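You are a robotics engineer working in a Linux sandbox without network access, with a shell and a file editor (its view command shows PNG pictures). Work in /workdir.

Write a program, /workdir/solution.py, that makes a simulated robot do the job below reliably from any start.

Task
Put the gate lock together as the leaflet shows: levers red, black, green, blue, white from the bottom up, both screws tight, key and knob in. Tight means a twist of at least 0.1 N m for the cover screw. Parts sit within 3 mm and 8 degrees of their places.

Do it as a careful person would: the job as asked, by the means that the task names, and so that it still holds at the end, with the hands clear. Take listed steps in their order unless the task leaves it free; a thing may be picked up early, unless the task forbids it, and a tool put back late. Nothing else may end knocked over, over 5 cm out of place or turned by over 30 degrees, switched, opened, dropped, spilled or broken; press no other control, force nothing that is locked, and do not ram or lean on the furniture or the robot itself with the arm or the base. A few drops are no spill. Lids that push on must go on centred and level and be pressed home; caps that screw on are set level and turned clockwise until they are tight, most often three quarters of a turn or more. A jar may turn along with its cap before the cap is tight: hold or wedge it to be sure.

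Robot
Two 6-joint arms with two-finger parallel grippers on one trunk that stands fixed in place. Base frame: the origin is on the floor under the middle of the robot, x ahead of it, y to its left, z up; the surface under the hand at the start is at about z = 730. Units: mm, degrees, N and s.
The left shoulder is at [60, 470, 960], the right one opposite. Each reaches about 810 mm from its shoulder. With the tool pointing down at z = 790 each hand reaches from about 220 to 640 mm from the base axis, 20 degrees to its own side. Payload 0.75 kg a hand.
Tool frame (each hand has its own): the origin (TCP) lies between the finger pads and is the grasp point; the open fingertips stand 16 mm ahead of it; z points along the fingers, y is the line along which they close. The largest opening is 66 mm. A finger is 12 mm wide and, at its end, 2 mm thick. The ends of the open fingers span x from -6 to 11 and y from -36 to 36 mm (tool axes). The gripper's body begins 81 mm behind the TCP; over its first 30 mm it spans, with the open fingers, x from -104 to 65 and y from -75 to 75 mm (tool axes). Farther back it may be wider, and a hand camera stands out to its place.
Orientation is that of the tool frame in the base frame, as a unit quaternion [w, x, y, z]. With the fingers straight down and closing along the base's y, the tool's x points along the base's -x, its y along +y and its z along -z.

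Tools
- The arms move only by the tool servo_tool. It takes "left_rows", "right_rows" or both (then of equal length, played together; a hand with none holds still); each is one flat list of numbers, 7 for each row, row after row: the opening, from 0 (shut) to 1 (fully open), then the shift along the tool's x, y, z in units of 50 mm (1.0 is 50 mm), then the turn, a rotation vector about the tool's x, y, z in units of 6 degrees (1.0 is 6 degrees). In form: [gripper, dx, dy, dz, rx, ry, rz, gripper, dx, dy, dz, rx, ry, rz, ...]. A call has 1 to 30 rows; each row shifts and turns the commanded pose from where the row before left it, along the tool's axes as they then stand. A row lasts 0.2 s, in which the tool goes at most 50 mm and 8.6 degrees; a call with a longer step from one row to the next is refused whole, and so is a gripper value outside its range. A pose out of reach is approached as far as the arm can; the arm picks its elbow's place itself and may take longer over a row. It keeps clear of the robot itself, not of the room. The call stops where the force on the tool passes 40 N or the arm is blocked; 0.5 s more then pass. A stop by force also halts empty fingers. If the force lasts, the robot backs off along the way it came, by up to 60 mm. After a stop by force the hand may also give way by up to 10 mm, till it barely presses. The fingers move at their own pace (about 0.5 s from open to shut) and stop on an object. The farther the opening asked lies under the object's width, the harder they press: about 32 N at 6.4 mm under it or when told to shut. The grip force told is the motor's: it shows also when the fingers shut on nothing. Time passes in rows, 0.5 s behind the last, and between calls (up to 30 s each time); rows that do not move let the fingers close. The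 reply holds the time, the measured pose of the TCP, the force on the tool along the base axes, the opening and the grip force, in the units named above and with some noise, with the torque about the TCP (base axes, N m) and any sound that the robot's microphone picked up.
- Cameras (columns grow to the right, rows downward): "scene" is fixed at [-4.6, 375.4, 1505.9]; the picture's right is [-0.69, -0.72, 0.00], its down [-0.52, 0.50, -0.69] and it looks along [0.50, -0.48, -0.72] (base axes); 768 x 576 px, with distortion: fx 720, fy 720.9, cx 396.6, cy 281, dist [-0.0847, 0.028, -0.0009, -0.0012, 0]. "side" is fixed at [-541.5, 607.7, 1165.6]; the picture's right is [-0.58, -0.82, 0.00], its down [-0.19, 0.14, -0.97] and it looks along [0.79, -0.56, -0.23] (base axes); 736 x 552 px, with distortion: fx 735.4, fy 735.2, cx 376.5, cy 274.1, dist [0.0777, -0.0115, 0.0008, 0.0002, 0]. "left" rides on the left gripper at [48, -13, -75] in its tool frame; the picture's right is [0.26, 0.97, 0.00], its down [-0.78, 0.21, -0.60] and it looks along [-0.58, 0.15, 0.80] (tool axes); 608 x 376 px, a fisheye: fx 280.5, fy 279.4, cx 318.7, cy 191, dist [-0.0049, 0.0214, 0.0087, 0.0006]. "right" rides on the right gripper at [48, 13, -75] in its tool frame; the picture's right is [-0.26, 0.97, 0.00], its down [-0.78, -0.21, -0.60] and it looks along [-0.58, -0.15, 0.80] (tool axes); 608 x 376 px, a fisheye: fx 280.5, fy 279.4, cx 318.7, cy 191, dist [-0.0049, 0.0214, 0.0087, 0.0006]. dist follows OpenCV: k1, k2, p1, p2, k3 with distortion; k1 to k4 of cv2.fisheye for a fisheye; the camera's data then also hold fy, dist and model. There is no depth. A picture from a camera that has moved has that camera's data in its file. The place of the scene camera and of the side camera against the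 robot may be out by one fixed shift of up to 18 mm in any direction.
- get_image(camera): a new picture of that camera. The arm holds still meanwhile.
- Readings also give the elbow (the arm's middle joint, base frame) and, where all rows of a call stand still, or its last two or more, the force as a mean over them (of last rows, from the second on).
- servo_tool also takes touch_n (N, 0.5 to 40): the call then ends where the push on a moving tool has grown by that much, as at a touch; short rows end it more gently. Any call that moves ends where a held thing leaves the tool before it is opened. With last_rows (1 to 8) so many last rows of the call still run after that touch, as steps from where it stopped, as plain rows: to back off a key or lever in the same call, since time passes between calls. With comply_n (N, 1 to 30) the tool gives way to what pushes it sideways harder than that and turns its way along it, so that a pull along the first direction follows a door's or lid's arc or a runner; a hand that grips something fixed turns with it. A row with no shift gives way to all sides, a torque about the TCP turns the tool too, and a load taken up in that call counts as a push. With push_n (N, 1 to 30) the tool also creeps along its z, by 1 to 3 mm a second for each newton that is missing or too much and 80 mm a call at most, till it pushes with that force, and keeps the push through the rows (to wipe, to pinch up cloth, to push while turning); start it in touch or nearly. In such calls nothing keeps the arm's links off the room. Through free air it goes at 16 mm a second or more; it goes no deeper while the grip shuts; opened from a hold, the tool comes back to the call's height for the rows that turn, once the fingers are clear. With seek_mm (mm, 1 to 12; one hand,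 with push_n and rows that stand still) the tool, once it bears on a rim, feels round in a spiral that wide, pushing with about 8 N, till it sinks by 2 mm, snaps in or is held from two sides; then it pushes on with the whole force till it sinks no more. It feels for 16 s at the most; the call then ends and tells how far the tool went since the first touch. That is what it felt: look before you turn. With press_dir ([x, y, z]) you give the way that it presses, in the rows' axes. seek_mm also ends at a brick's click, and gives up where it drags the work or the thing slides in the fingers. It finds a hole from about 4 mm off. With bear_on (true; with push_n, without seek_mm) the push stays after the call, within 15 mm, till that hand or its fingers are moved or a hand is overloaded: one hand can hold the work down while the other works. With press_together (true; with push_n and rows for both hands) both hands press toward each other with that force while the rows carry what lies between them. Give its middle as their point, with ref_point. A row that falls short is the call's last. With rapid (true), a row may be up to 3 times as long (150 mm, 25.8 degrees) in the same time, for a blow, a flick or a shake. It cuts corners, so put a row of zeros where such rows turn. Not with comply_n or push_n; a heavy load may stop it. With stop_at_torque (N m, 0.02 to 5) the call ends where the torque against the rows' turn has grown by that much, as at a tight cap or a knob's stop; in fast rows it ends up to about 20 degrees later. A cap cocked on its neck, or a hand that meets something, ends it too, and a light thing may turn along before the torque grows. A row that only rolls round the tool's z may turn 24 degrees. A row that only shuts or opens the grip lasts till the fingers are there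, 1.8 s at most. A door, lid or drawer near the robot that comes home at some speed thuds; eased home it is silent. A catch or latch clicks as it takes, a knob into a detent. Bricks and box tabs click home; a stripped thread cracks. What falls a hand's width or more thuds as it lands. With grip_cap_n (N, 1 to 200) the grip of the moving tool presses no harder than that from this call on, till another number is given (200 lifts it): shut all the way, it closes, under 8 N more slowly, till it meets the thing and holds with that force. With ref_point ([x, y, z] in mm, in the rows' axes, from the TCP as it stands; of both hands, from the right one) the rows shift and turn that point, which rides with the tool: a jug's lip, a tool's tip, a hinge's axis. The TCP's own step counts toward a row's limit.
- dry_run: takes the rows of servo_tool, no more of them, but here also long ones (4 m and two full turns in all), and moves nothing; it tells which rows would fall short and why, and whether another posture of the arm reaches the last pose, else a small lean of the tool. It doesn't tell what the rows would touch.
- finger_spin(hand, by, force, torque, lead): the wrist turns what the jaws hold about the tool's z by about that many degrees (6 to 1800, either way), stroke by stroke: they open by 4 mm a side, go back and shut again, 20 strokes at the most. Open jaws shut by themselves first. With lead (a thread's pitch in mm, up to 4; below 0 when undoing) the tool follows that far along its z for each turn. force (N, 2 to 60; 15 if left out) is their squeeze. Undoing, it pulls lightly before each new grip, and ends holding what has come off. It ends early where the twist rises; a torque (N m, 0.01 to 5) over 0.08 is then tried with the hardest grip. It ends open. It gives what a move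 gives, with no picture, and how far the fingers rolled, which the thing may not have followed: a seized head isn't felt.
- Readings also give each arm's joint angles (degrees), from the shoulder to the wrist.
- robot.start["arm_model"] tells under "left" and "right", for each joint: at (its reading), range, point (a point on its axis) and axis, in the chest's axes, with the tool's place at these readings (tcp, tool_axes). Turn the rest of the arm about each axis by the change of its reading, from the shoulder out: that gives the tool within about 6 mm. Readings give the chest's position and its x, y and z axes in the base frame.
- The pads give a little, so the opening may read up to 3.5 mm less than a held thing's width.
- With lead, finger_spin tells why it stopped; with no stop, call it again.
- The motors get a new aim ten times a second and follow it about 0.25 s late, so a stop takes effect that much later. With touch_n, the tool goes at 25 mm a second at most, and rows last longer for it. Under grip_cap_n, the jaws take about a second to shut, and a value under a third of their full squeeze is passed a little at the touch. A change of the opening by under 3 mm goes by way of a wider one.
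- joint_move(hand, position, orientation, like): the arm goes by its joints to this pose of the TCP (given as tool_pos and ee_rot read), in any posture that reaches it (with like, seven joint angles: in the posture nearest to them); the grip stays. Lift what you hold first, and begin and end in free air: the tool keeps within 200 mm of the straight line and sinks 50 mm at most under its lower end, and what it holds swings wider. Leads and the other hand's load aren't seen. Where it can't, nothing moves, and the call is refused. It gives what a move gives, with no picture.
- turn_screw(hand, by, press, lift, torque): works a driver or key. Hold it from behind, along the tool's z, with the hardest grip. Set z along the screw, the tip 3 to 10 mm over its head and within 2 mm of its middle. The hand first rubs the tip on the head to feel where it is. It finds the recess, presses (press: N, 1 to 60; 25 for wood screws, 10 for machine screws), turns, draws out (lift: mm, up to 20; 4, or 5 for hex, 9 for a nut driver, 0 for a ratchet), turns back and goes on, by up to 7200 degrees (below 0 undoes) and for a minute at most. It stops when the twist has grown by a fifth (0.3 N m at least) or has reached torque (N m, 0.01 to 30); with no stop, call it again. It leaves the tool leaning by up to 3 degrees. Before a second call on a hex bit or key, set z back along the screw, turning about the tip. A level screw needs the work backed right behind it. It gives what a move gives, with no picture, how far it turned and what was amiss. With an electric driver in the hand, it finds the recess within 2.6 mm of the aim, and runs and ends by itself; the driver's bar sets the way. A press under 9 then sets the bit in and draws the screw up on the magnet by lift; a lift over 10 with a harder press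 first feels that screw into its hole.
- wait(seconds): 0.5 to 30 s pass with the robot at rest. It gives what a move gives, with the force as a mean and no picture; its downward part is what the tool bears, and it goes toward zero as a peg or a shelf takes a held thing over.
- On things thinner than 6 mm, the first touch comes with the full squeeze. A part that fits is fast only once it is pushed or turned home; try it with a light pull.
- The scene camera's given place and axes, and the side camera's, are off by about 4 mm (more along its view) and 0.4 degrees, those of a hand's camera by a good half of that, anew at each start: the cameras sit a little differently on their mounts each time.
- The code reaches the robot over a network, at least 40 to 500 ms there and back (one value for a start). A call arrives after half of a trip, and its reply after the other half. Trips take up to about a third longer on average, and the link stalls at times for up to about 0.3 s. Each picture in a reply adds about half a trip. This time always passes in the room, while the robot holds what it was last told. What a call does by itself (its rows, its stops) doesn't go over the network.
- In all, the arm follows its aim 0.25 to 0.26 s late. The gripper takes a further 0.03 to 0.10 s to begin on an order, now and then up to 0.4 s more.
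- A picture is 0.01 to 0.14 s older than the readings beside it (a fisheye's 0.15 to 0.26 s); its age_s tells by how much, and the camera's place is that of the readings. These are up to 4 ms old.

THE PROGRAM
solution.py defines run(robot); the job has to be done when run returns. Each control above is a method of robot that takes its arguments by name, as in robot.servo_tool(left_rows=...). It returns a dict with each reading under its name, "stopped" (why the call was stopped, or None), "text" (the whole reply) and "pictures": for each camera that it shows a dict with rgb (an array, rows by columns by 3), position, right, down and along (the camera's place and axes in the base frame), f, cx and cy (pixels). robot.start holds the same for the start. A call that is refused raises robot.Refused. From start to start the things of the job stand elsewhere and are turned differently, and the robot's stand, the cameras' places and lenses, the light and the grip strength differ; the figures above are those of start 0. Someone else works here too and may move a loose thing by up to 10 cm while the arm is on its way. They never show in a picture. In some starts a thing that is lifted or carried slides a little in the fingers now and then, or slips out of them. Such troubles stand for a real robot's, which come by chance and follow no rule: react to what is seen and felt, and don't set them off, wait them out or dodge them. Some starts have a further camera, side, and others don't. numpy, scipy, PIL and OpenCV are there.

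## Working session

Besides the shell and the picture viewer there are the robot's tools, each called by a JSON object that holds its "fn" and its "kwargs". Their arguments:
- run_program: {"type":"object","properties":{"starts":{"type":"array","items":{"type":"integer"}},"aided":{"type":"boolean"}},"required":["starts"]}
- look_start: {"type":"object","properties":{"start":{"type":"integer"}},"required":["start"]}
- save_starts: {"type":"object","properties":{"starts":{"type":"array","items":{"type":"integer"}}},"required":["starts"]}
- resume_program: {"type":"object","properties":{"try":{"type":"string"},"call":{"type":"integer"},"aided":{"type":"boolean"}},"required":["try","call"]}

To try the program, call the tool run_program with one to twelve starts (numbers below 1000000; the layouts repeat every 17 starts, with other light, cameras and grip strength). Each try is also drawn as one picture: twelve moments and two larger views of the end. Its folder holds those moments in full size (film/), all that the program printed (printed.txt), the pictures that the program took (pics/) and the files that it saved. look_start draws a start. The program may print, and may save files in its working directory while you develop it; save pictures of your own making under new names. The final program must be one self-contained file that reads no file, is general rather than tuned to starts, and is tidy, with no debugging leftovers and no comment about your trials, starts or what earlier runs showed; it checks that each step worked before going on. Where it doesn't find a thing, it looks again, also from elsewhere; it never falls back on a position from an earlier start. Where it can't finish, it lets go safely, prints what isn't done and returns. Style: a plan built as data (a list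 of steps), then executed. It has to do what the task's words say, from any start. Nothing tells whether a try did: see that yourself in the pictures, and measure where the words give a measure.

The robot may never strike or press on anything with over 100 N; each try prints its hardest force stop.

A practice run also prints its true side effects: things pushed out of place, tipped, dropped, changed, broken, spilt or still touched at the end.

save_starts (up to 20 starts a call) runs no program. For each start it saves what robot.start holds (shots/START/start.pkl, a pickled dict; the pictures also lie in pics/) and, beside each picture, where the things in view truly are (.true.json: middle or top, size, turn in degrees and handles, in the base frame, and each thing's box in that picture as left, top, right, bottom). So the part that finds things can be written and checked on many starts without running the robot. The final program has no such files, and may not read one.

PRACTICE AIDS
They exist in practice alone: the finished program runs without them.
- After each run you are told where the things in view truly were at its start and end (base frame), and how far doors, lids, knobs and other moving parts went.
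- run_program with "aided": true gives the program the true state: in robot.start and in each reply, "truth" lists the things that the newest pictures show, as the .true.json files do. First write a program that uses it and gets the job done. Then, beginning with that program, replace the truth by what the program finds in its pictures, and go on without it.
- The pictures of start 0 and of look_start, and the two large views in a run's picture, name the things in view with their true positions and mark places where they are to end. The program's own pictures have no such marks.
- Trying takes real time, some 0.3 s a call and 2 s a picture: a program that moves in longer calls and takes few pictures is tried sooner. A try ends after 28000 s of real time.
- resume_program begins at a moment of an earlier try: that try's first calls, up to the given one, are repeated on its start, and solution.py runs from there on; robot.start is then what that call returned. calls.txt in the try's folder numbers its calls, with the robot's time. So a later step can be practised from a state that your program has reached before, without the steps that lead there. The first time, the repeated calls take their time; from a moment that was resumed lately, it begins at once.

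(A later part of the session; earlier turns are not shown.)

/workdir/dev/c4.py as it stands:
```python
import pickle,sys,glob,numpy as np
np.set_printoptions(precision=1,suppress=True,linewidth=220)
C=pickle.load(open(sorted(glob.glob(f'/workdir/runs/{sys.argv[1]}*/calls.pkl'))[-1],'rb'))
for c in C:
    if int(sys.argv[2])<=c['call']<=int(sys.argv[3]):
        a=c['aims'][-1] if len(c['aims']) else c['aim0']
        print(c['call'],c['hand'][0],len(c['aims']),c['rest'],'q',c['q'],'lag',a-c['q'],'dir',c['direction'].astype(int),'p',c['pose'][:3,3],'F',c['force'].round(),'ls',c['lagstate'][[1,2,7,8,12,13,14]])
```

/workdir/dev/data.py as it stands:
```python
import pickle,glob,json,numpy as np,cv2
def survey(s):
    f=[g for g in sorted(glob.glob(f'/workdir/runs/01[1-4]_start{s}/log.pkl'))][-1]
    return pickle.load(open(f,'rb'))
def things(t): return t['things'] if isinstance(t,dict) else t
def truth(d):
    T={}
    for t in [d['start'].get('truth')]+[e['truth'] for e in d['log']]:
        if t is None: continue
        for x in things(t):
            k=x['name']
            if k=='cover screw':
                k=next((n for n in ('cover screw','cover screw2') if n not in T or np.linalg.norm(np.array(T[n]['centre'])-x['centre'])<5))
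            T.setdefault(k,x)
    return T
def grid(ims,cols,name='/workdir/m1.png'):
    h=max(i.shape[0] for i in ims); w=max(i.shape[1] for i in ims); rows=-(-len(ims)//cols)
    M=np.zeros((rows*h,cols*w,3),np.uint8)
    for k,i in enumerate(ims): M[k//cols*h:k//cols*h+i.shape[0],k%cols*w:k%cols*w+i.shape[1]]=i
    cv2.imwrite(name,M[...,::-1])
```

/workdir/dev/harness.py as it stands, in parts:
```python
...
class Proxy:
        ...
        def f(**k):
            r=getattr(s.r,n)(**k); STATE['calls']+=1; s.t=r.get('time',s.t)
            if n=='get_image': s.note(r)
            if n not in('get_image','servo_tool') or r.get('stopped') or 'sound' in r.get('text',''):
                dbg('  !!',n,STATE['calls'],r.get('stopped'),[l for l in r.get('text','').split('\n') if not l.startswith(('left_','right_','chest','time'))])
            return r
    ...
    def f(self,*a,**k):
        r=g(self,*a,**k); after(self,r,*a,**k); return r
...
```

View /workdir/m1.png

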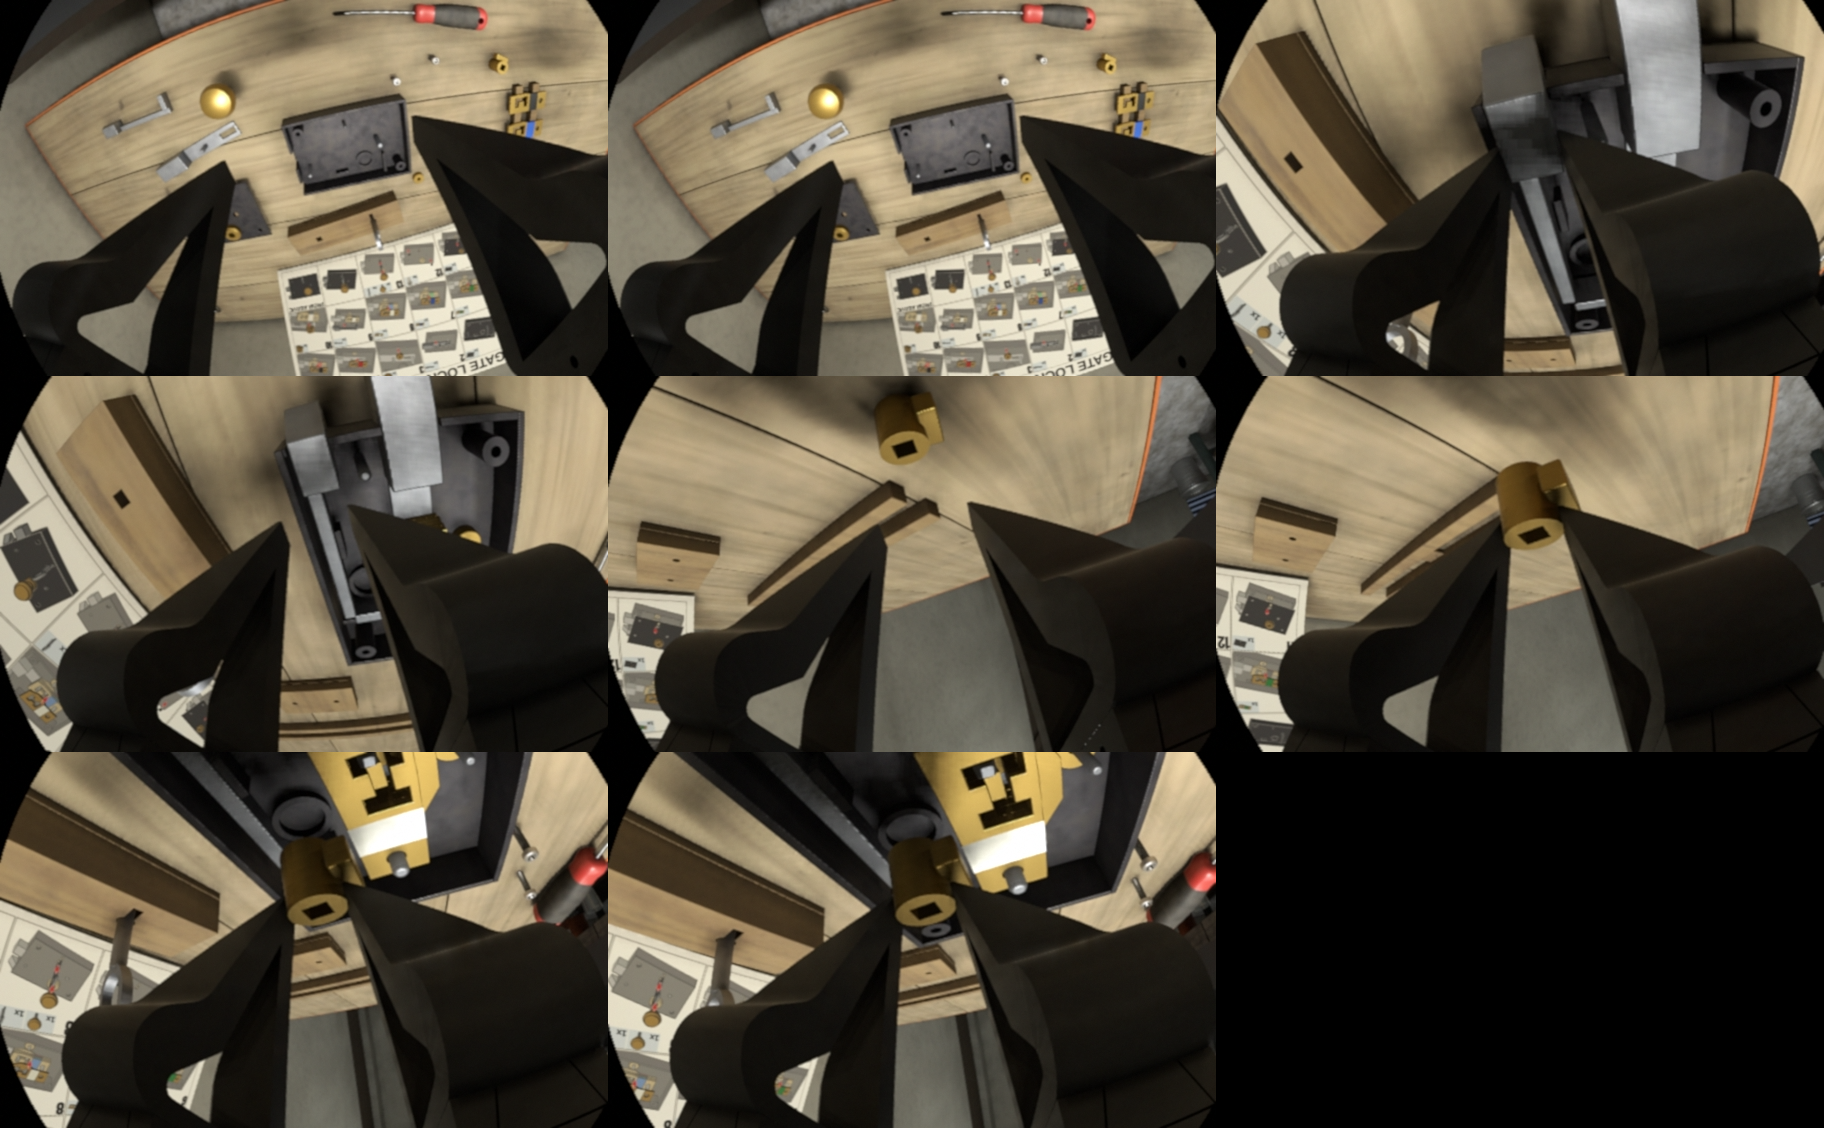

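```bash
cd /workdir; sed -n 336,350p runs/045_start34/dbg.txt | cut -c1-150; cd dev; python3 c4.py 045_start34 290 324 | cut -c1-30,95-150; OMP_NUM_THREADS=1 python3 - <<'E'
from util import *
from PIL import Image
import glob
fs=sorted(glob.glob('/workdir/runs/045_start34/pics/*.png'))
pick=[f for f in fs if 280<int(f.split('/')[-1].split('_')[0])<290 or 337<int(f.split('/')[-1].split('_')[0])<372]
print([f[-14:] for f in pick])
ims=[cv2.resize(np.array(Image.open(f).convert('RGB')),None,fx=.75,fy=.75,interpolation=cv2.INTER_AREA) for f in pick]
grid(ims,4)
E
```

```text
  seated follower None [-20.08  34.87   0.83   2.84  -6.51  -2.44]
  SETBACK 290 the follower isn't in its place
  grip right 30.9 -> 30.9 0.0
  move right lean 14 w 20 cost 3.9 True [505.9  -76.12 730.61] [503.14 -78.39 733.8 ]
   #158 c294 FOLLOWER 0.41/145 [-8.85  0.38  0.29 -0.12  0.19  3.49]
   #159 c294 FOLLOWER 0.39/135 [-8.67  0.7   0.67 -0.21  0.22  1.08]
  SETBACK 294 the follower isn't where it was
  grip right 30.6 -> 30.7 0.1
  find follower False False
  find follower True [ 348.67 -247.41  729.52   -0.02    0.01  -57.93]
  move right lean 56 w 20 cost 14.1 False [ 348.67 -247.41  729.52] [347.1 -52.1 730. ]
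  MOVED brass door knob [343.0, -248.0, 767.0] [358.0, -157.0, 767.0] 119.0 -134.0
   #160 c324 FOLLOWER 0.01/4 [ 0.45  1.92  0.06  0.   -0.01  0.11]
   #161 c324 FOLLOWER 0.03/5 [-10.47  14.14   0.36   0.01  -0.05   0.75]
  SETBACK 324 the follower isn't where it was
291 r 0 1 q [ 32.1  46.6  71.8-1  0 -1  1  1] p [505.6 -85.7 810.7] F [ 2.  1. -1.] ls
292 r 2 1 q [ 32.   43.1  70.4-1 -1 -1  1  1] p [505.5 -85.8 849. ] F [ 2. -0. -2.] ls
293 r 4 1 q [ 41.6  52.   57.7 1 -1 -1  1  1] p [501.2 -68.8 800.7] F [-3. -4.  0.] ls
295 r 0 1 q [ 41.6  52.1  57.6 1 -1 -1  1  1] p [501.3 -68.8 800.6] F [-1. -2.  1.] ls
296 r 2 1 q [ 41.6  49.   55.3-1 -1 -1  1  1] p [502.4 -68.8 841.8] F [-1. -0. -2.] ls
297 r 11 1 q [ 51.   32.2  69. -1  1 -1  1  1] p [426.2 -74.3 925.7] F [3. 4. 0.] ls [
299 r 11 1 q [ 32.3  32.9  68.  1 -1  1  1 -1] p [ 495.8 -147.5  925.6] F [0. 1. 1.] l
301 r 6 1 q [42.  24.9 82.1 -1-1 -1  1] p [ 445.4 -120.   926.9] F [ 3.  2. -2.] ls [ 
303 r 10 0 q [ -6.3 -10.1 127. -1  1  0  1 -1] p [ 332.5 -499.7  929.5] F [ 3. -0. -1.
304 l 9 1 q [-43.9  41.3  47.2 1 -1 -1  1 -1] p [400.7  99.  960.8] F [-4.  5. -1.] ls
306 l 5 1 q [-33.3  34.1  59.5-1  1 -1 -1 -1] p [448.9 165.  962.8] F [ 5. -3.  1.] ls
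308 l 4 1 q [-27.5  44.8  39.9 1 -1  1  1  1] p [550.4 221.1 957.9] F [-5.  2. -2.] ls
310 l 7 1 q [-23.3   5.7 103.2-1  1 -1 -1  1] p [350.1 327.1 961.6] F [ 2. -1.  0.] ls
312 l 4 0 q [ -7.2  -9.4 126.6-1  1  1 -1  1] p [330.4 438.3 927.7] F [2. 1. 1.] ls [ 
313 r 12 1 q [57.  38.2 52.9 1  1  1  1] p [296.6 -20.5 961. ] F [-2. -3. -1.] ls [ 1.
315 r 7 1 q [ 27.8  48.8  33.8 1 -1 -1  1 -1] p [ 503.8 -204.7  959.6] F [-5. -2. -1.]
317 r 9 1 q [ 28.9  37.6  53.8-1  1 -1 -1 -1] p [ 498.3 -258.1  961.8] F [ 2.  2. -0.]
319 r 6 1 q [  8.9  24.3  76.8-1  1 -1 -1 -1] p [ 500.6 -440.8  959.3] F [4. 0. 1.] ls
321 r 7 1 q [ -9.1 -18.3 130.7-1  1 -1 -1 -1] p [ 298.6 -561.5  959.3] F [ 1. -0.  0.]
323 r 11 1 q [  10.9   26.1  1ir [ 0  1 -1  1 -1 -1] p [ 349.9 -255.9  801.7] F [-1. -
['/282_right.png', '/289_right.png', '/338_right.png', '/342_right.png', '/345_right.png', '/347_right.png', 's/350_left.png', 's/352_left.png', 's/354_left.png', 's/357_left.png', '/360_right.png', '/362_right.png', '/364_right.png', '/366_right.png', '/368_right.png', '/371_right.png']
```

View /workdir/m1.png

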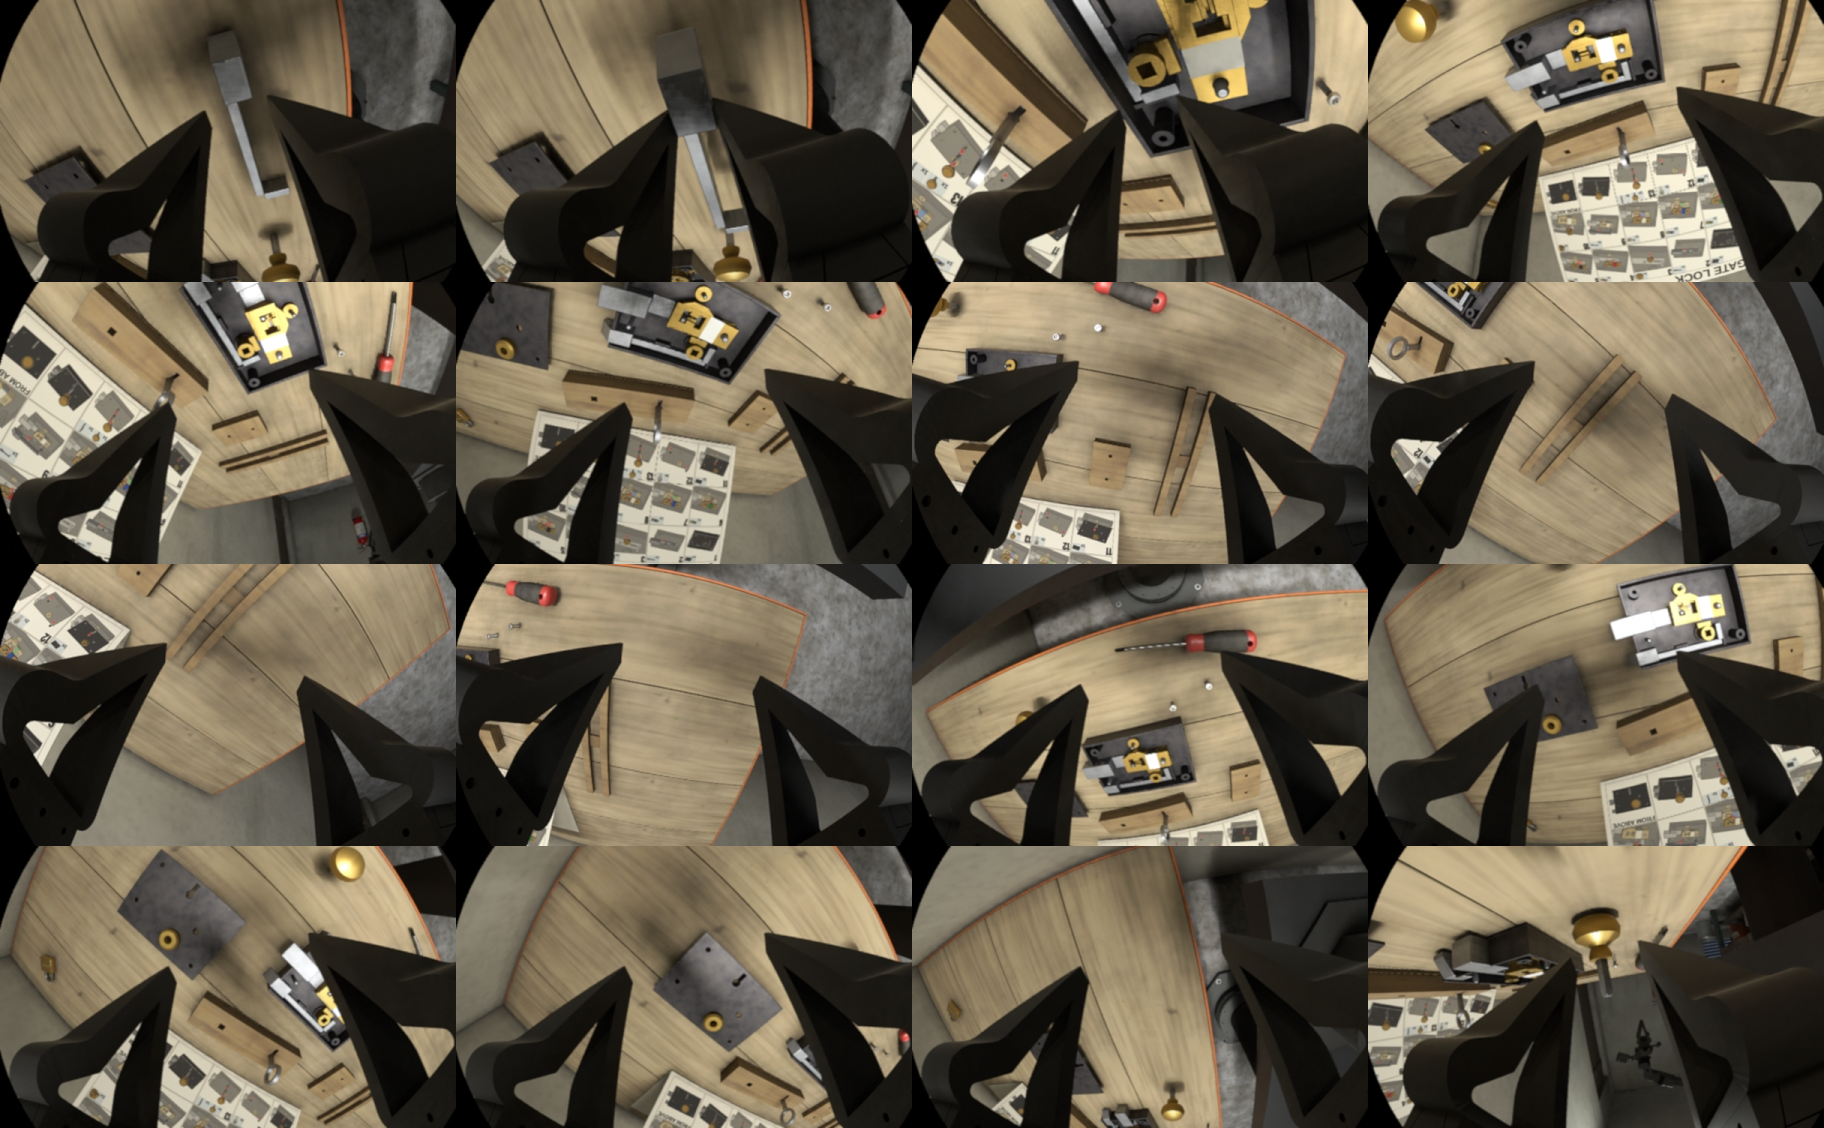

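```bash
cd /workdir; awk '/^STEP 8/{p=1} /^STEP 9/{p=0} p' runs/045_start41/dbg.txt | sed -e 's/  */ /g' | sed -n 12,48p | cut -c1-100;  awk '/^STEP 14/{p=1} /^STEP 15/{p=0} p' runs/045_start41/dbg.txt | sed -e 's/  */ /g' | grep -E "SCREW|aim|grip|move|TRUE|seated" | cut -c1-100 | awk 'NR<26 || NR>72'
```

```text
 #132 c249 LATCH 0.72/311 [ 0.72 -0.14 -0.46 0.76 -1.5 -0.06]
 #133 c249 LATCH 0.72/307 [ 0.76 -0.13 -0.55 0.81 -1.47 -0.09]
 #134 c249 CASE 0.80/1045 [-0.01 -1. -0.13 0.14 -0.24 -0.08]
 #135 c249 CASE 0.80/1046 [-0.01 -1. -0.12 0.15 -0.24 -0.08]
 aim [-0.62 1.35 51.94 3.3 -1.75 0.53]
 approach 15 [ 1.02 -0.8 -0.46] [-0.1 -0.15 0.06]
 #136 c251 LATCH 0.71/381 [ 1.27 0.08 -1.36 -0.52 -0.52 -0.05]
 #137 c251 LATCH 0.70/281 [ 1.56 0.23 -1.97 0.02 -0.46 -0.03]
 #138 c251 CASE 0.79/1027 [ 0.18 -0.13 -0.23 0.07 -0.1 0.03]
 #139 c251 CASE 0.79/1028 [ 0.18 -0.14 -0.23 0.08 -0.1 0.03]
 aim [ 0.33 0.4 38.72 3.96 0.48 -0.15]
 approach 5 [-1.03 -0.23 -0.27] [ 0.09 -0.12 -0.16]
 approach 5 [ 0.07 -0.34 -0.59] [ 0.05 0. -0.11]
 lineup [ 0.62 -0.28 0.76] [-3.5 -2.1 -1.5] [ 36. 50. 63. -3. 68. 116.]
 lower [ 0.74 -0.83 0.93] [ 6.3 4.8 -4.4]
 lower [ 0.74 -0.83 0.93] [ 6.3 4.8 -4.4]
 #140 c262 LATCH 0.75/296 [ 0.9 -0.09 -0.49 0.31 -0.73 -0.08]
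 #141 c262 LATCH 0.75/296 [ 0.97 -0.06 -0.7 0.44 -0.83 -0.07]
 #142 c262 CASE 0.79/852 [ 0.11 -0.65 -0.13 0.52 -0.2 0.2 ]
 #143 c262 CASE 0.79/850 [ 0.11 -0.64 -0.13 0.52 -0.2 0.2 ]
 aim [ 1.78 0.26 8.74 -1.14 0.17 -0.12]
 #144 c267 LATCH 0.69/343 [ 0.8 -0.16 -0.12 -1.02 -0.44 -0.19]
 #145 c267 LATCH 0.69/344 [ 0.85 -0.14 -0.24 -1.09 -0.45 -0.22]
 #146 c267 CASE 0.77/807 [ 0.04 -0.57 -0.4 0.79 -0.14 0. ]
 #147 c267 CASE 0.77/812 [ 0.04 -0.57 -0.39 0.8 -0.14 0. ]
 aim [ 0.65 2.21 8.73 0.69 0.56 -0.14]
 adjusted [-0.09 0.16 -0.07]
 grip right 22.5 -> 22.4 0.0
 #148 c270 CASE 0.67/900 [-0.9 2.56 -2.25 0.22 -0.22 0.33]
 #149 c270 CASE 0.68/901 [-0.9 2.58 -2.24 0.2 -0.21 0.32]
 #150 c270 LATCH 0.44/173 [ 0.3 -6.82 -0.18 0.08 -0.24 -2.15]
 #151 c270 LATCH 0.75/158 [ -2.59 -12.45 -7.21 -10.06 10.78 -1.11]
 seated latch None [33.34 51. 3.92 0.09 -0.24 -2.17]
 SETBACK 270 the latch isn't in its place
 grip left 40.1 -> 40.1 0.0
 move right lean 14 w 18 cost 2.6 True [ 508.47 -115.74 733.33] [ 501.08 -112.31 742.19]
 #152 c275 LATCH 0.14/57 [ -12.13 -119.9 2.11 0.02 -0.54 2.05]
 move left lean 42 w 11 cost 5.6 True [450.28 119.64 730. ] [ 388.64 -170.67 748.79]
 #243 c558 SCREW 0.68/96 [ 1.33 0.66 -0.11 -0.03 -0.12 -0.22]
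 #244 c558 SCREW 0.68/96 [ 1.39 0.67 -0.14 -0.03 -0.13 -0.43]
 grip left 0 -> 9.6 32.9
 #245 c566 SCREW 0.58/84 [-1.12 -0.41 0.06 0.58 -0.58 -0.45]
 #246 c566 SCREW 0.69/96 [-2.63 0.2 2.66 1.65 -1.77 -0.5 ]
 move left lean 41 w 11 cost 1.6 True [450.87 118.54 775.35] [ 388.64 -170.67 748.79]
 #247 c568 SCREW 0.63/93 [-1.23 -0.18 0.43 0.63 -0.53 -0.38]
 #248 c568 SCREW 0.74/104 [-2.83 0.48 3.5 2.87 -0.66 -0.02]
 aim [-0.5 -0.01 35.87 -3.05 -2.8 15.23]
 #251 c570 SCREW 0.57/83 [-1.37 -0.15 1.21 0.57 0.63 -0.35]
 #252 c570 SCREW 0.84/115 [-3.65 0.76 5.55 2.87 1. -0.44]
 aim [ 3.09 5.04 24.42 -3.88 -1.01 13.5 ]
 #255 c583 SCREW 0.81/110 [-0.19 0.2 0.39 0.26 0.37 -0.01]
 #256 c583 SCREW 0.85/114 [-0.81 0.4 1.59 0.49 1.46 0.01]
 aim [-0.76 2.2 25.3 -2.03 -1.45 14.79]
 #259 c599 SCREW 0.75/105 [-0.15 0.21 -0.53 -0.19 3.74 0.49]
 #260 c599 SCREW 0.80/112 [-0.63 0.29 0.17 0.21 5.59 1.07]
 aim [-2.75 0.49 24.16 -1.45 1.34 14.81]
 #263 c612 SCREW 0.80/112 [-0.15 0.04 0.18 0.07 0.7 0.33]
 #264 c612 SCREW 0.80/111 [-0.38 0.14 0.59 0.72 1.31 1.08]
 aim [ 0.05 0.21 25.3 -1.85 -1.48 14.64]
 move left lean 47 w 11 cost 1.1 True [ 391.1 -172.13 820.6 ] [ 388.56 -171.08 749.87]
 #267 c626 SCREW 0.73/103 [-0.16 0.04 0.28 -0.01 0.92 0.37]
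 #268 c626 SCREW 0.74/104 [-0.46 0.14 0.82 0.43 1.51 0.9 ]
```

```bash
cd /workdir; wc -l src/* dev/*.py; free -m; ls runs | tail -8
```

```text
   154 src/10_geometry.py
   131 src/20_shapes.py
    95 src/25_models.py
   204 src/30_vision.py
   249 src/50_arm.py
    72 src/55_calibration.py
   123 src/60_parts.py
   173 src/65_finding.py
   156 src/70_scene.py
   168 src/75_routes.py
   237 src/80_skills.py
   280 src/90_plan.py
    18 dev/b1.py
     8 dev/b2.py
    28 dev/b3.py
    13 dev/b4.py
     7 dev/b5.py
    35 dev/bundle.py
     6 dev/c1.py
    29 dev/c2.py
    11 dev/c3.py
     7 dev/c4.py
    43 dev/cam.py
    28 dev/d1.py
    11 dev/d2.py
    20 dev/data.py
    61 dev/dry.py
     4 dev/ed.py
    48 dev/ex.py
    29 dev/f1.py
    56 dev/f2.py
    10 dev/f3.py
     6 dev/f4.py
     4 dev/g1.py
    12 dev/g2.py
    16 dev/g3.py
    30 dev/g4.py
    11 dev/g5.py
    11 dev/h1.py
   152 dev/harness.py
    10 dev/k1.py
    21 dev/k2.py
    23 dev/k3.py
    40 dev/k4.py
    40 dev/kin.py
    28 dev/l1.py
    19 dev/l2.py
    24 dev/l3.py
    21 dev/l4.py
  2042 dev/lock.py
    24 dev/m1.py
     8 dev/models0.py
    18 dev/mont.py
    25 dev/p1.py
    11 dev/p2.py
    14 dev/p3.py
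    30 dev/pf.py
    28 dev/rect.py
    33 dev/s1.py
   143 dev/shape.py
    15 dev/showidx.py
    13 dev/showlog.py
    55 dev/sim.py
    15 dev/sim2.py
    24 dev/t1.py
    11 dev/t2.py
    17 dev/t3.py
    11 dev/t4.py
    32 dev/t5.py
    25 dev/t6.py
    11 dev/t7.py
    14 dev/t8.py
     7 dev/t9.py
    43 dev/util.py
     8 dev/v2.py
    29 dev/vf.py
    21 dev/w1.py
     9 dev/w2.py
    31 dev/w3.py
    24 dev/w4.py
     1 dev/x0.py
    24 dev/x1.py
    16 dev/x10.py
    17 dev/x11.py
    37 dev/x12.py
    47 dev/x13.py
    19 dev/x14.py
    24 dev/x2.py
    43 dev/x3.py
    22 dev/x4.py
     7 dev/x5.py
    27 dev/x6.py
    37 dev/x7.py
    22 dev/x8.py
    20 dev/x9.py
     7 dev/z1.py
     9 dev/z2.py
    17 dev/z3.py
     3 dev/z4.py
  6172 total
               total        used        free      shared  buff/cache   available
Mem:            3984         353        3653          13         202        3631
Swap:              0           0           0
045_start38
045_start39
045_start40
045_start41
045_start42
045_start43
045_start44
045_start46
```

```bash
cd /workdir; cat src/10_geometry.py src/20_shapes.py src/25_models.py
```

```text
"""Put the gate lock together with two arms, guided by the hand cameras.

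Every thing is a small solid model that is found by its colours and then fitted to the edges in a
picture. The same fits calibrate the arms. Poses are 4x4 matrices, in mm and degrees.
"""
import functools
import itertools
import math
import time
from dataclasses import dataclass, field, replace

import cv2
import numpy as np
from scipy.spatial.transform import Rotation

TABLE = 730.0


# ---------------------------------------------------------------- geometry

def frame(rotation=None, position=(0, 0, 0)):
    pose = np.eye(4)
    pose[:3, 3] = position
    if rotation is not None:
        pose[:3, :3] = rotation
    return pose


def shift(x=0, y=0, z=0):
    return frame(None, (x, y, z))


def turn(axis, degrees):
    i, j = {"x": (1, 2), "y": (2, 0), "z": (0, 1)}[axis]
    c, s = math.cos(math.radians(degrees)), math.sin(math.radians(degrees))
    pose = np.eye(4)
    pose[i, i], pose[i, j], pose[j, i], pose[j, j] = c, -s, s, c
    return pose


def inv(pose):
    return frame(pose[:3, :3].T, -pose[:3, :3].T @ pose[:3, 3])


def apply(pose, points):
    return np.asarray(points, float) @ pose[:3, :3].T + pose[:3, 3]


def twist(x):
    """The pose for a shift and a rotation vector."""
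    return frame(cv2.Rodrigues(np.radians(x[3:]))[0], x[:3])


def untwist(pose):
    return np.r_[pose[:3, 3], np.degrees(Rotation.from_matrix(pose[:3, :3]).as_rotvec())]


def adjoint(pose):
    """Carries small twists from the pose's own axes into those that it is given in."""
    rotation = pose[:3, :3]
    matrix = np.zeros((6, 6))
    matrix[:3, :3] = matrix[3:, 3:] = rotation
    matrix[:3, 3:] = np.radians(np.cross(pose[:3, 3], rotation.T).T)
    return matrix


def unit(vectors):
    return vectors / (np.linalg.norm(vectors, axis=-1, keepdims=True) + 1e-12)


def angle(a, b):
    return math.degrees(math.acos(np.clip(a @ b, -1, 1)))


def heading(pose):
    return math.degrees(math.atan2(pose[1, 0], pose[0, 0]))


def level(pose, height):
    return shift(*pose[:2, 3], height) @ turn("z", heading(pose))


def raised(pose, by):
    return shift(z=by) @ pose


def swung(pose, point, degrees):
    """Turned about the upright axis through a point."""
    return shift(*point) @ turn("z", degrees) @ shift(*-point) @ pose


def rescale(value, low, high):
    """0 at low, 1 at high, clipped."""
    return np.clip((value - low) / (high - low), 0, 1)


UP = np.array([0.0, 0.0, 1.0])
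DOWN = turn("y", 180)


# ---------------------------------------------------------------- kinematics

SHOULDERS = {"left": (60, 470, 960), "right": (60, -470, 960)}
UPPER_ARM, FOREARM, HAND, ELBOW_OFFSET = 305.9, 300.0, 199.8, 11.3
JOINT_LOW = np.array([-170, -100, 24, -115, 10, -170])
JOINT_HIGH = np.array([170, 70, 140, 115, 121, 170])
JOINT_AXES = (2, 1, 1, 2, 1, 2)
JOINT_SIGNS = {"left": (-1, 1, 1, -1, 1, -1), "right": (1, 1, 1, 1, 1, 1)}


def joint_frames(hand, q):
    """The frames of the six joints, then that of the tool."""
    links = (turn("z", q[0]), turn("y", q[1] + ELBOW_OFFSET),
             shift(z=UPPER_ARM) @ turn("y", q[2] - ELBOW_OFFSET), turn("z", q[3]),
             shift(z=FOREARM) @ turn("y", q[4]), turn("z", q[5]), shift(z=HAND))
    return list(itertools.accumulate(links, np.matmul, initial=shift(*SHOULDERS[hand])))[1:]


def forward(hand, q):
    return joint_frames(hand, q)[-1]


def wrist_reach(hand, pose):
    """The wrist's place as seen from the shoulder."""
    return pose[:3, 3] - HAND * pose[:3, 2] - SHOULDERS[hand]


def bearing(hand, point):
    x, y, _ = point - SHOULDERS[hand]
    return math.degrees(math.atan2(y, x))


def reach(hand, point):
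    return np.linalg.norm((point - SHOULDERS[hand])[:2])


def inverse(hand, pose):
    """Joint angles, elbow up; the arm is stretched toward a pose that lies too far."""
    wrist = wrist_reach(hand, pose)
    d = np.clip(np.linalg.norm(wrist), 50, UPPER_ARM + FOREARM - 1.7)
    base = math.degrees(math.atan2(wrist[1], wrist[0]))
    lean = angle(unit(wrist), UP)
    upper = lean - math.degrees(math.acos((UPPER_ARM**2 + d * d - FOREARM**2) / (2 * UPPER_ARM * d)))
    lower = lean + math.degrees(math.acos((FOREARM**2 + d * d - UPPER_ARM**2) / (2 * FOREARM * d)))
    m = (turn("z", base) @ turn("y", lower))[:3, :3].T @ pose[:3, :3]
    return np.array([base, upper - ELBOW_OFFSET, lower - upper + ELBOW_OFFSET,
                     math.degrees(math.atan2(m[1, 2], m[0, 2])), angle(m[:, 2], UP),
                     math.degrees(math.atan2(m[2, 1], -m[2, 0]))])


def joint_margin(hand, pose):
    """How many degrees the nearest joint limit is off; below zero where the pose is out of reach."""
    q = inverse(hand, pose)
    return min(np.min(q - JOINT_LOW), np.min(JOINT_HIGH - q))


# ---------------------------------------------------------------- solid models

def circle(x, y, radius, sides):
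    a = np.arange(sides) * 2 * np.pi / sides
    radius *= 1 + (np.pi / sides) ** 2 / 3
    return np.c_[x + radius * np.cos(a), y + radius * np.sin(a)]


def prism(outline, z0, z1):
    return np.array([np.c_[outline, np.full(len(outline), z)] for z in (z0, z1)], float)


def box(x0, x1, y0, y1, z0, z1):
    return prism([(x0, y0), (x1, y0), (x1, y1), (x0, y1)], z0, z1)


def lathe(profile, x=0, y=0, sides=16):
    return np.array([np.c_[circle(x, y, r, sides), np.full(sides, z)] for r, z in profile])


def rod(x, y, radius, z0, z1, sides=16):
    return lathe([(radius, z0), (radius, z1)], x, y, sides)


def area_normal(ring):
    return np.cross(ring - ring[0], np.roll(ring, -1, 0) - ring[0]).sum(0)


MARKS = ("line", "red", "black", "green", "blue", "white")


class Shape:
    """Pieces, each a stack of rings and a kind: a material, "hole", "pit" or one of the flat MARKS."""

    def __init__(self, pieces, step=2.0):
        self.pieces = pieces
        lines, faces = [], []
        for rings, kind in pieces:
            if area_normal(rings[0]) @ (rings[-1] - rings[0]).mean(0) < 0:
                rings = rings[:, ::-1]
            lines += self._lines(rings, kind)
            faces += self._faces(rings, kind)
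        self.triangles, self.normals, self.signs = map(np.array, zip(*faces))
        start, end, first, second, marked = map(np.array, zip(*lines))
        lengths = np.linalg.norm(end - start, axis=1)
        counts = np.maximum(1, np.round(lengths / step)).astype(int)
        line = np.repeat(np.arange(len(counts)), counts)
        along = np.concatenate([(np.arange(n) + 0.5) / n for n in counts])
        self.points = start[line] + (end - start)[line] * along[:, None]
        self.tangents = unit(end - start)[line]
        self.lengths = (lengths / counts)[line]
        self.sides = first[line], second[line]
        self.sharp = (((first * second).sum(1) < 0.8) | marked)[line]
        solids = [rings for rings, kind in pieces if kind not in ("hole", "pit", *MARKS)]
        self.corners = np.concatenate([rings.reshape(-1, 3) for rings in solids])
        self.middle = (self.corners.min(0) + self.corners.max(0)) / 2
        self.radius = np.linalg.norm(self.corners - self.middle, axis=1).max()
        self.blocks = np.array([self._block(rings) for rings in solids])

    @staticmethod
    def _normals(rings, kind):
        """Outward normals of the bottom cap, the side faces and the top cap."""
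        following = np.roll(rings, -1, 1)
        sides = unit(np.cross(following[1:] - rings[:-1], rings[1:] - following[:-1]))
        top, bottom = unit(area_normal(rings[-1])), -unit(area_normal(rings[0]))
        return top if kind == "pit" else bottom, -sides if kind in ("hole", "pit") else sides, top

    def _lines(self, rings, kind):
        bottom, sides, top = self._normals(rings, kind)
        levels, n = rings.shape[:2]
        if kind in MARKS:
            return [(rings[-1, j - 1], rings[-1, j], top, top, True) for j in range(n)]
        normals = np.concatenate([np.tile(bottom, (1, n, 1)), sides, np.tile(top, (1, n, 1))])
        return ([(rings[i, j], rings[i, (j + 1) % n], normals[i, j], normals[i + 1, j], False)
                 for i in range(levels) for j in range(n)]
                + [(rings[i, j], rings[i + 1, j], sides[i, j - 1], sides[i, j], False)
                   for i in range(levels - 1) for j in range(n)])

    def _faces(self, rings, kind):
        """Triangles with a sign: the caps of holes and pits cancel the faces that they lie in."""
        if kind in MARKS:
            return []
        bottom, sides, top = self._normals(rings, kind)
        levels, n = rings.shape[:2]
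        faces = []
        for i, j in itertools.product(range(levels - 1), range(n)):
            a, b, c, d = rings[i, j], rings[i, (j + 1) % n], rings[i + 1, (j + 1) % n], rings[i + 1, j]
            faces += [((a, b, c), sides[i, j], 1), ((a, c, d), sides[i, j], 1)]
        for ring, normal, cut in ((rings[0], bottom, kind == "hole"), (rings[-1], top, kind in ("hole", "pit"))):
            areas = np.cross(ring[1:-1] - ring[0], ring[2:] - ring[0]) @ top
            faces += [((ring[0], ring[j], ring[j + 1]), normal, np.sign(area) * (-1 if cut else 1))
                      for j, area in enumerate(areas, 1) if abs(area) > 1e-6]
        return faces

    @staticmethod
    def _block(rings):
        """A box around a piece (middle, half size, radius of its upright edges) for clearances."""
        low, high = rings.min((0, 1)), rings.max((0, 1))
        half = (high - low) / 2
        return np.r_[(low + high) / 2, half, half[0] if abs(half[0] - half[1]) < 0.01 < rings.shape[1] - 8 else 0]

    def hits(self, eye, points):
        """Which faces, of those that are turned to the eye, lie between it and each point."""
        facing = np.flatnonzero(((eye - self.triangles[:, 0]) * self.normals).sum(1) > 0)
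        corners = self.triangles[facing] - eye
        planes = np.cross(corners, np.roll(corners, -1, 1))
        volume = (planes[:, 0] * corners[:, 2]).sum(1)
        planes = (planes * np.sign(volume)[:, None, None]).astype(np.float32)
        rays = (points - eye - 0.7 * unit(points - eye) + (3e-4, 6e-4, 1e-4)).astype(np.float32)
        a, b, c = (rays @ planes[:, k].T for k in range(3))
        return facing, (a > 0) & (b > 0) & (c > 0) & (a + b + c > np.abs(volume).astype(np.float32))

    def hides(self, eye, points):
        facing, crossed = self.hits(eye, points)
        return crossed @ self.signs[facing].astype(np.float32) > 0.5

    def seen_edges(self, eye):
        view = unit(eye - self.points)
        a, b = ((view * normals).sum(1) for normals in self.sides)
        index = np.flatnonzero(np.where(self.sharp, (a > 0.03) | (b > 0.03), a * b < 0))
        return index[~self.hides(eye, self.points[index] + 0.15 * (self.sides[0] + self.sides[1])[index])]

    def distance(self, points):
        """Rough distance of each point from the solid, below zero inside."""
        rounding = self.blocks[:, 6]
        d = np.abs(points[:, None] - self.blocks[:, :3]) - self.blocks[:, 3:6]
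        dx, dy, dz = d[..., 0] + rounding, d[..., 1] + rounding, d[..., 2]
        flat = np.hypot(np.maximum(dx, 0), np.maximum(dy, 0)) + np.minimum(np.maximum(dx, dy), 0) - rounding
        return (np.hypot(np.maximum(flat, 0), np.maximum(dz, 0)) + np.minimum(np.maximum(flat, dz), 0)).min(1)


# The origin of each model lies in its bottom face. The case's x points to the end with the gaps.

CASE = Shape([
    (box(-85, 85, -60, -56, 0, 29), "dark"), (box(-85, 85, 56, 60, 0, 29), "dark"),
    (box(-85, -81, -56, 56, 0, 29), "dark"), (box(-81, 85, -56, 56, 0, 4), "dark"),
    (box(81, 85, -56, -16, 4, 29), "dark"), (box(81, 85, 12, 35, 4, 29), "dark"),
    (box(81, 85, 54.6, 56, 4, 29), "dark"),
    (rod(-68, 43, 7.6, 4, 29), "dark"), (rod(-68, 43, 2.6, 12, 29, 12), "pit"),
    (rod(66, -43, 7.6, 4, 29), "dark"), (rod(66, -43, 2.6, 12, 29, 12), "pit"),
    (lathe([(3.9, 4), (3.9, 35), (2.7, 37)], -40, -2), "dark"), (rod(2, -36, 1.9, 4, 27, 12), "dark"),
    (lathe([(3, 4), (3, 34.5), (1.8, 36.5)], 66, 23, 12), "dark"),
    (rod(-18, 32, 13.6, 4, 8.2, 24), "dark"), (rod(-18, 32, 10.4, 4, 8.2, 24), "pit"),
    (box(-48, -44.7, 24.4, 55.5, 4, 14), "dark"), (box(10.5, 30, 41.7, 44.8, 4, 14), "dark")], 2.5)

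BOLT = Shape([
    (box(22, 78, -12.7, 12.7, 0, 24.5), "steel"), (box(-78, 22, -11.8, 11.8, 0, 3.5), "steel"),
    (box(-75, -47.4, -5, 5, 0, 3.5), "hole"), (box(-20.8, -15.2, -2.8, 2.8, 3.5, 23.5), "steel")])

LATCH = Shape([
    (prism([(30, 0), (72, 0), (72, 4), (57.6, 23.5), (30, 23.5)], -8.75, 8.75)[..., [0, 2, 1]], "steel"),
    (box(-72, 30, 2, 9.4, 0, 11), "steel"), (box(-72, -64.5, -21.4, 2, 0, 17), "steel")])

RING = Shape([(rod(0, 0, 9.2, 0, 9, 20), "brass"), (rod(0, 0, 2.75, 0, 9, 12), "hole")], 1.0)

FOLLOWER = Shape([
    (rod(0, 0, 10.2, 0, 24.5, 24), "brass"), (box(-4.3, 4.3, -4.3, 4.3, 0, 24.5), "hole"),
    (box(-16.2, -8.4, -10.5, 10.5, 6.2, 16.3), "brass")], 1.2)

KEYHOLE = np.r_[np.roll(circle(2, -36.3, 6.1, 12), 2, 0)[:-1], [(-1.1, -54.5), (5.1, -54.5)]]
COVER = Shape([
    (box(-85, 85, -60, 60, 0, 2.6), "dark"), (lathe([(16, 2.6), (16, 9.3), (13.1, 12.7)], -18, 32, 24), "brass"),
    (rod(-18, 32, 6.05, 0, 12.7), "hole"), (prism(KEYHOLE, 0, 2.6), "hole"),
    (rod(-68, 43, 3.4, 0, 2.6, 12), "hole"), (rod(66, -43, 3.4, 0, 2.6, 12), "hole"),
    (rod(-40, -2, 4.55, 0, 2.6, 12), "hole"), (rod(66, 23, 3.7, 0, 2.6, 12), "hole")])

SCREW = Shape([
    (rod(0, 0, 3, 0, 19.5, 12), "steel"),
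    (lathe([(5.4, 19.5), (5.4, 22), (5.05, 23), (4.3, 23.7), (3, 24)]), "steel")], 0.8)

KEY = Shape([
    (rod(0, 68, 17.85, -2.9, 2.9, 24)[..., [2, 0, 1]], "steel"),
    (rod(0, 68, 13.2, -2.9, 2.9, 24)[..., [2, 0, 1]], "hole"),
    (rod(0, 0, 4.7, 0, 52.3), "steel"), (box(-1.75, 1.75, -16.2, -4.1, 0.8, 15), "steel")], 1.5)

KNOB = Shape([
    (box(-4, 4, -4, 4, 0, 31), "steel"), (rod(0, 0, 10.8, 31, 37, 20), "brass"), (rod(0, 0, 8, 37, 44), "brass"),
    (lathe([(11, 44), (17, 47), (20.9, 51), (23, 57), (22.2, 62), (19, 68), (10, 71.5), (2, 72.5)], sides=24), "brass")],
    1.5)

KEY_BLOCK = Shape([(box(-100, 100, -27, 27, 0, 30), "wood")], 3)
KEY_IN_BLOCK = shift(-50, 0, 6)


def lever(colour, belly, gate):
    """The origin lies in the pivot hole; the belly and the gate in the window differ by colour."""
    low, high = gate - 3.6, gate + 3.6
    body = [(-11, -15), (22.3, -15), (34.1, -15 - belly), (50.1, -15 - belly), (61.5, -15), (66, -15), (66, 15),
            (-11, 15)]
    window = [(30.1, -11.6), (38, -11.6), (38, low), (48.1, low), (48.1, -11.6), (56, -11.6), (56, 5.7),
              (48.1, 5.7), (48.1, high), (38, high), (38, 5.7), (30.1, 5.7)]
    top = 3.6
    return Shape([(prism(body, 0, top), "brass"), (rod(0, 0, 4.6, 0, top), "hole"), (prism(window, 0, top), "hole"),
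                  (box(8.1, 25.9, -15, 15, top, top + 0.05), colour)], 1.5)


def finger_pieces(side, grow=0.0):
    """One finger, its tip on the tool's middle plane: a wedge, a knuckle and a base."""
    g = grow
    wedge = np.array([[(22.8 + g, 7.3 - g, -57), (23.3 + g, 32.8 + g, -57), (-21.6 - g, 32.8 + g, -57),
                       (-27.6 - g, 7.3 - g, -57)],
                      [(8.8 + g, -g, 16 + g), (8.8 + g, 1.5 + g, 16 + g), (-1.2 - g, 1.5 + g, 16 + g),
                       (-1.2 - g, -g, 16 + g)]])
    knuckle = rod(18.8, -49.9, 8.8 + g, 7.3 - g, 25.7 + g, 20)[..., [0, 2, 1]]
    window = np.array([[(2.5, 1.75 + y, -1.6), (11, 6.1 + y, -45), (-13.3, 6.1 + y, -45)] for y in (0.01, -0.01)])
    pieces = [(wedge, "dark"), (knuckle, "dark"), (box(-22, 23, 7, 34, -90, -57), "dark"), (window, "line")]
    return [(rings * (1, side, 1), kind) for rings, kind in pieces]


FINGERS = {side: Shape(finger_pieces(side), 1.5) for side in (-1, 1)}
FINGER_SHADOWS = {side: Shape(finger_pieces(side, 1.0)[:3], 50) for side in (-1, 1)}


def finger_shadows(tool, width):
    return [(FINGER_SHADOWS[side], tool @ shift(y=side * width / 2)) for side in (-1, 1)]


def finger_pair(width):
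    """The edges of both fingers that stand out well in the hand's own picture."""
    shape = Shape([(rings + (0, side * width / 2, 0), kind) for side in (-1, 1) for rings, kind in finger_pieces(side)],
                  1.5)
    x, z = shape.points[:, 0], shape.points[:, 2]
    shape.lengths = shape.lengths * ((z > -36) | ((z > -50) & (x < -15)) | ((z > -57) & (x > 24)))
    return shape
```

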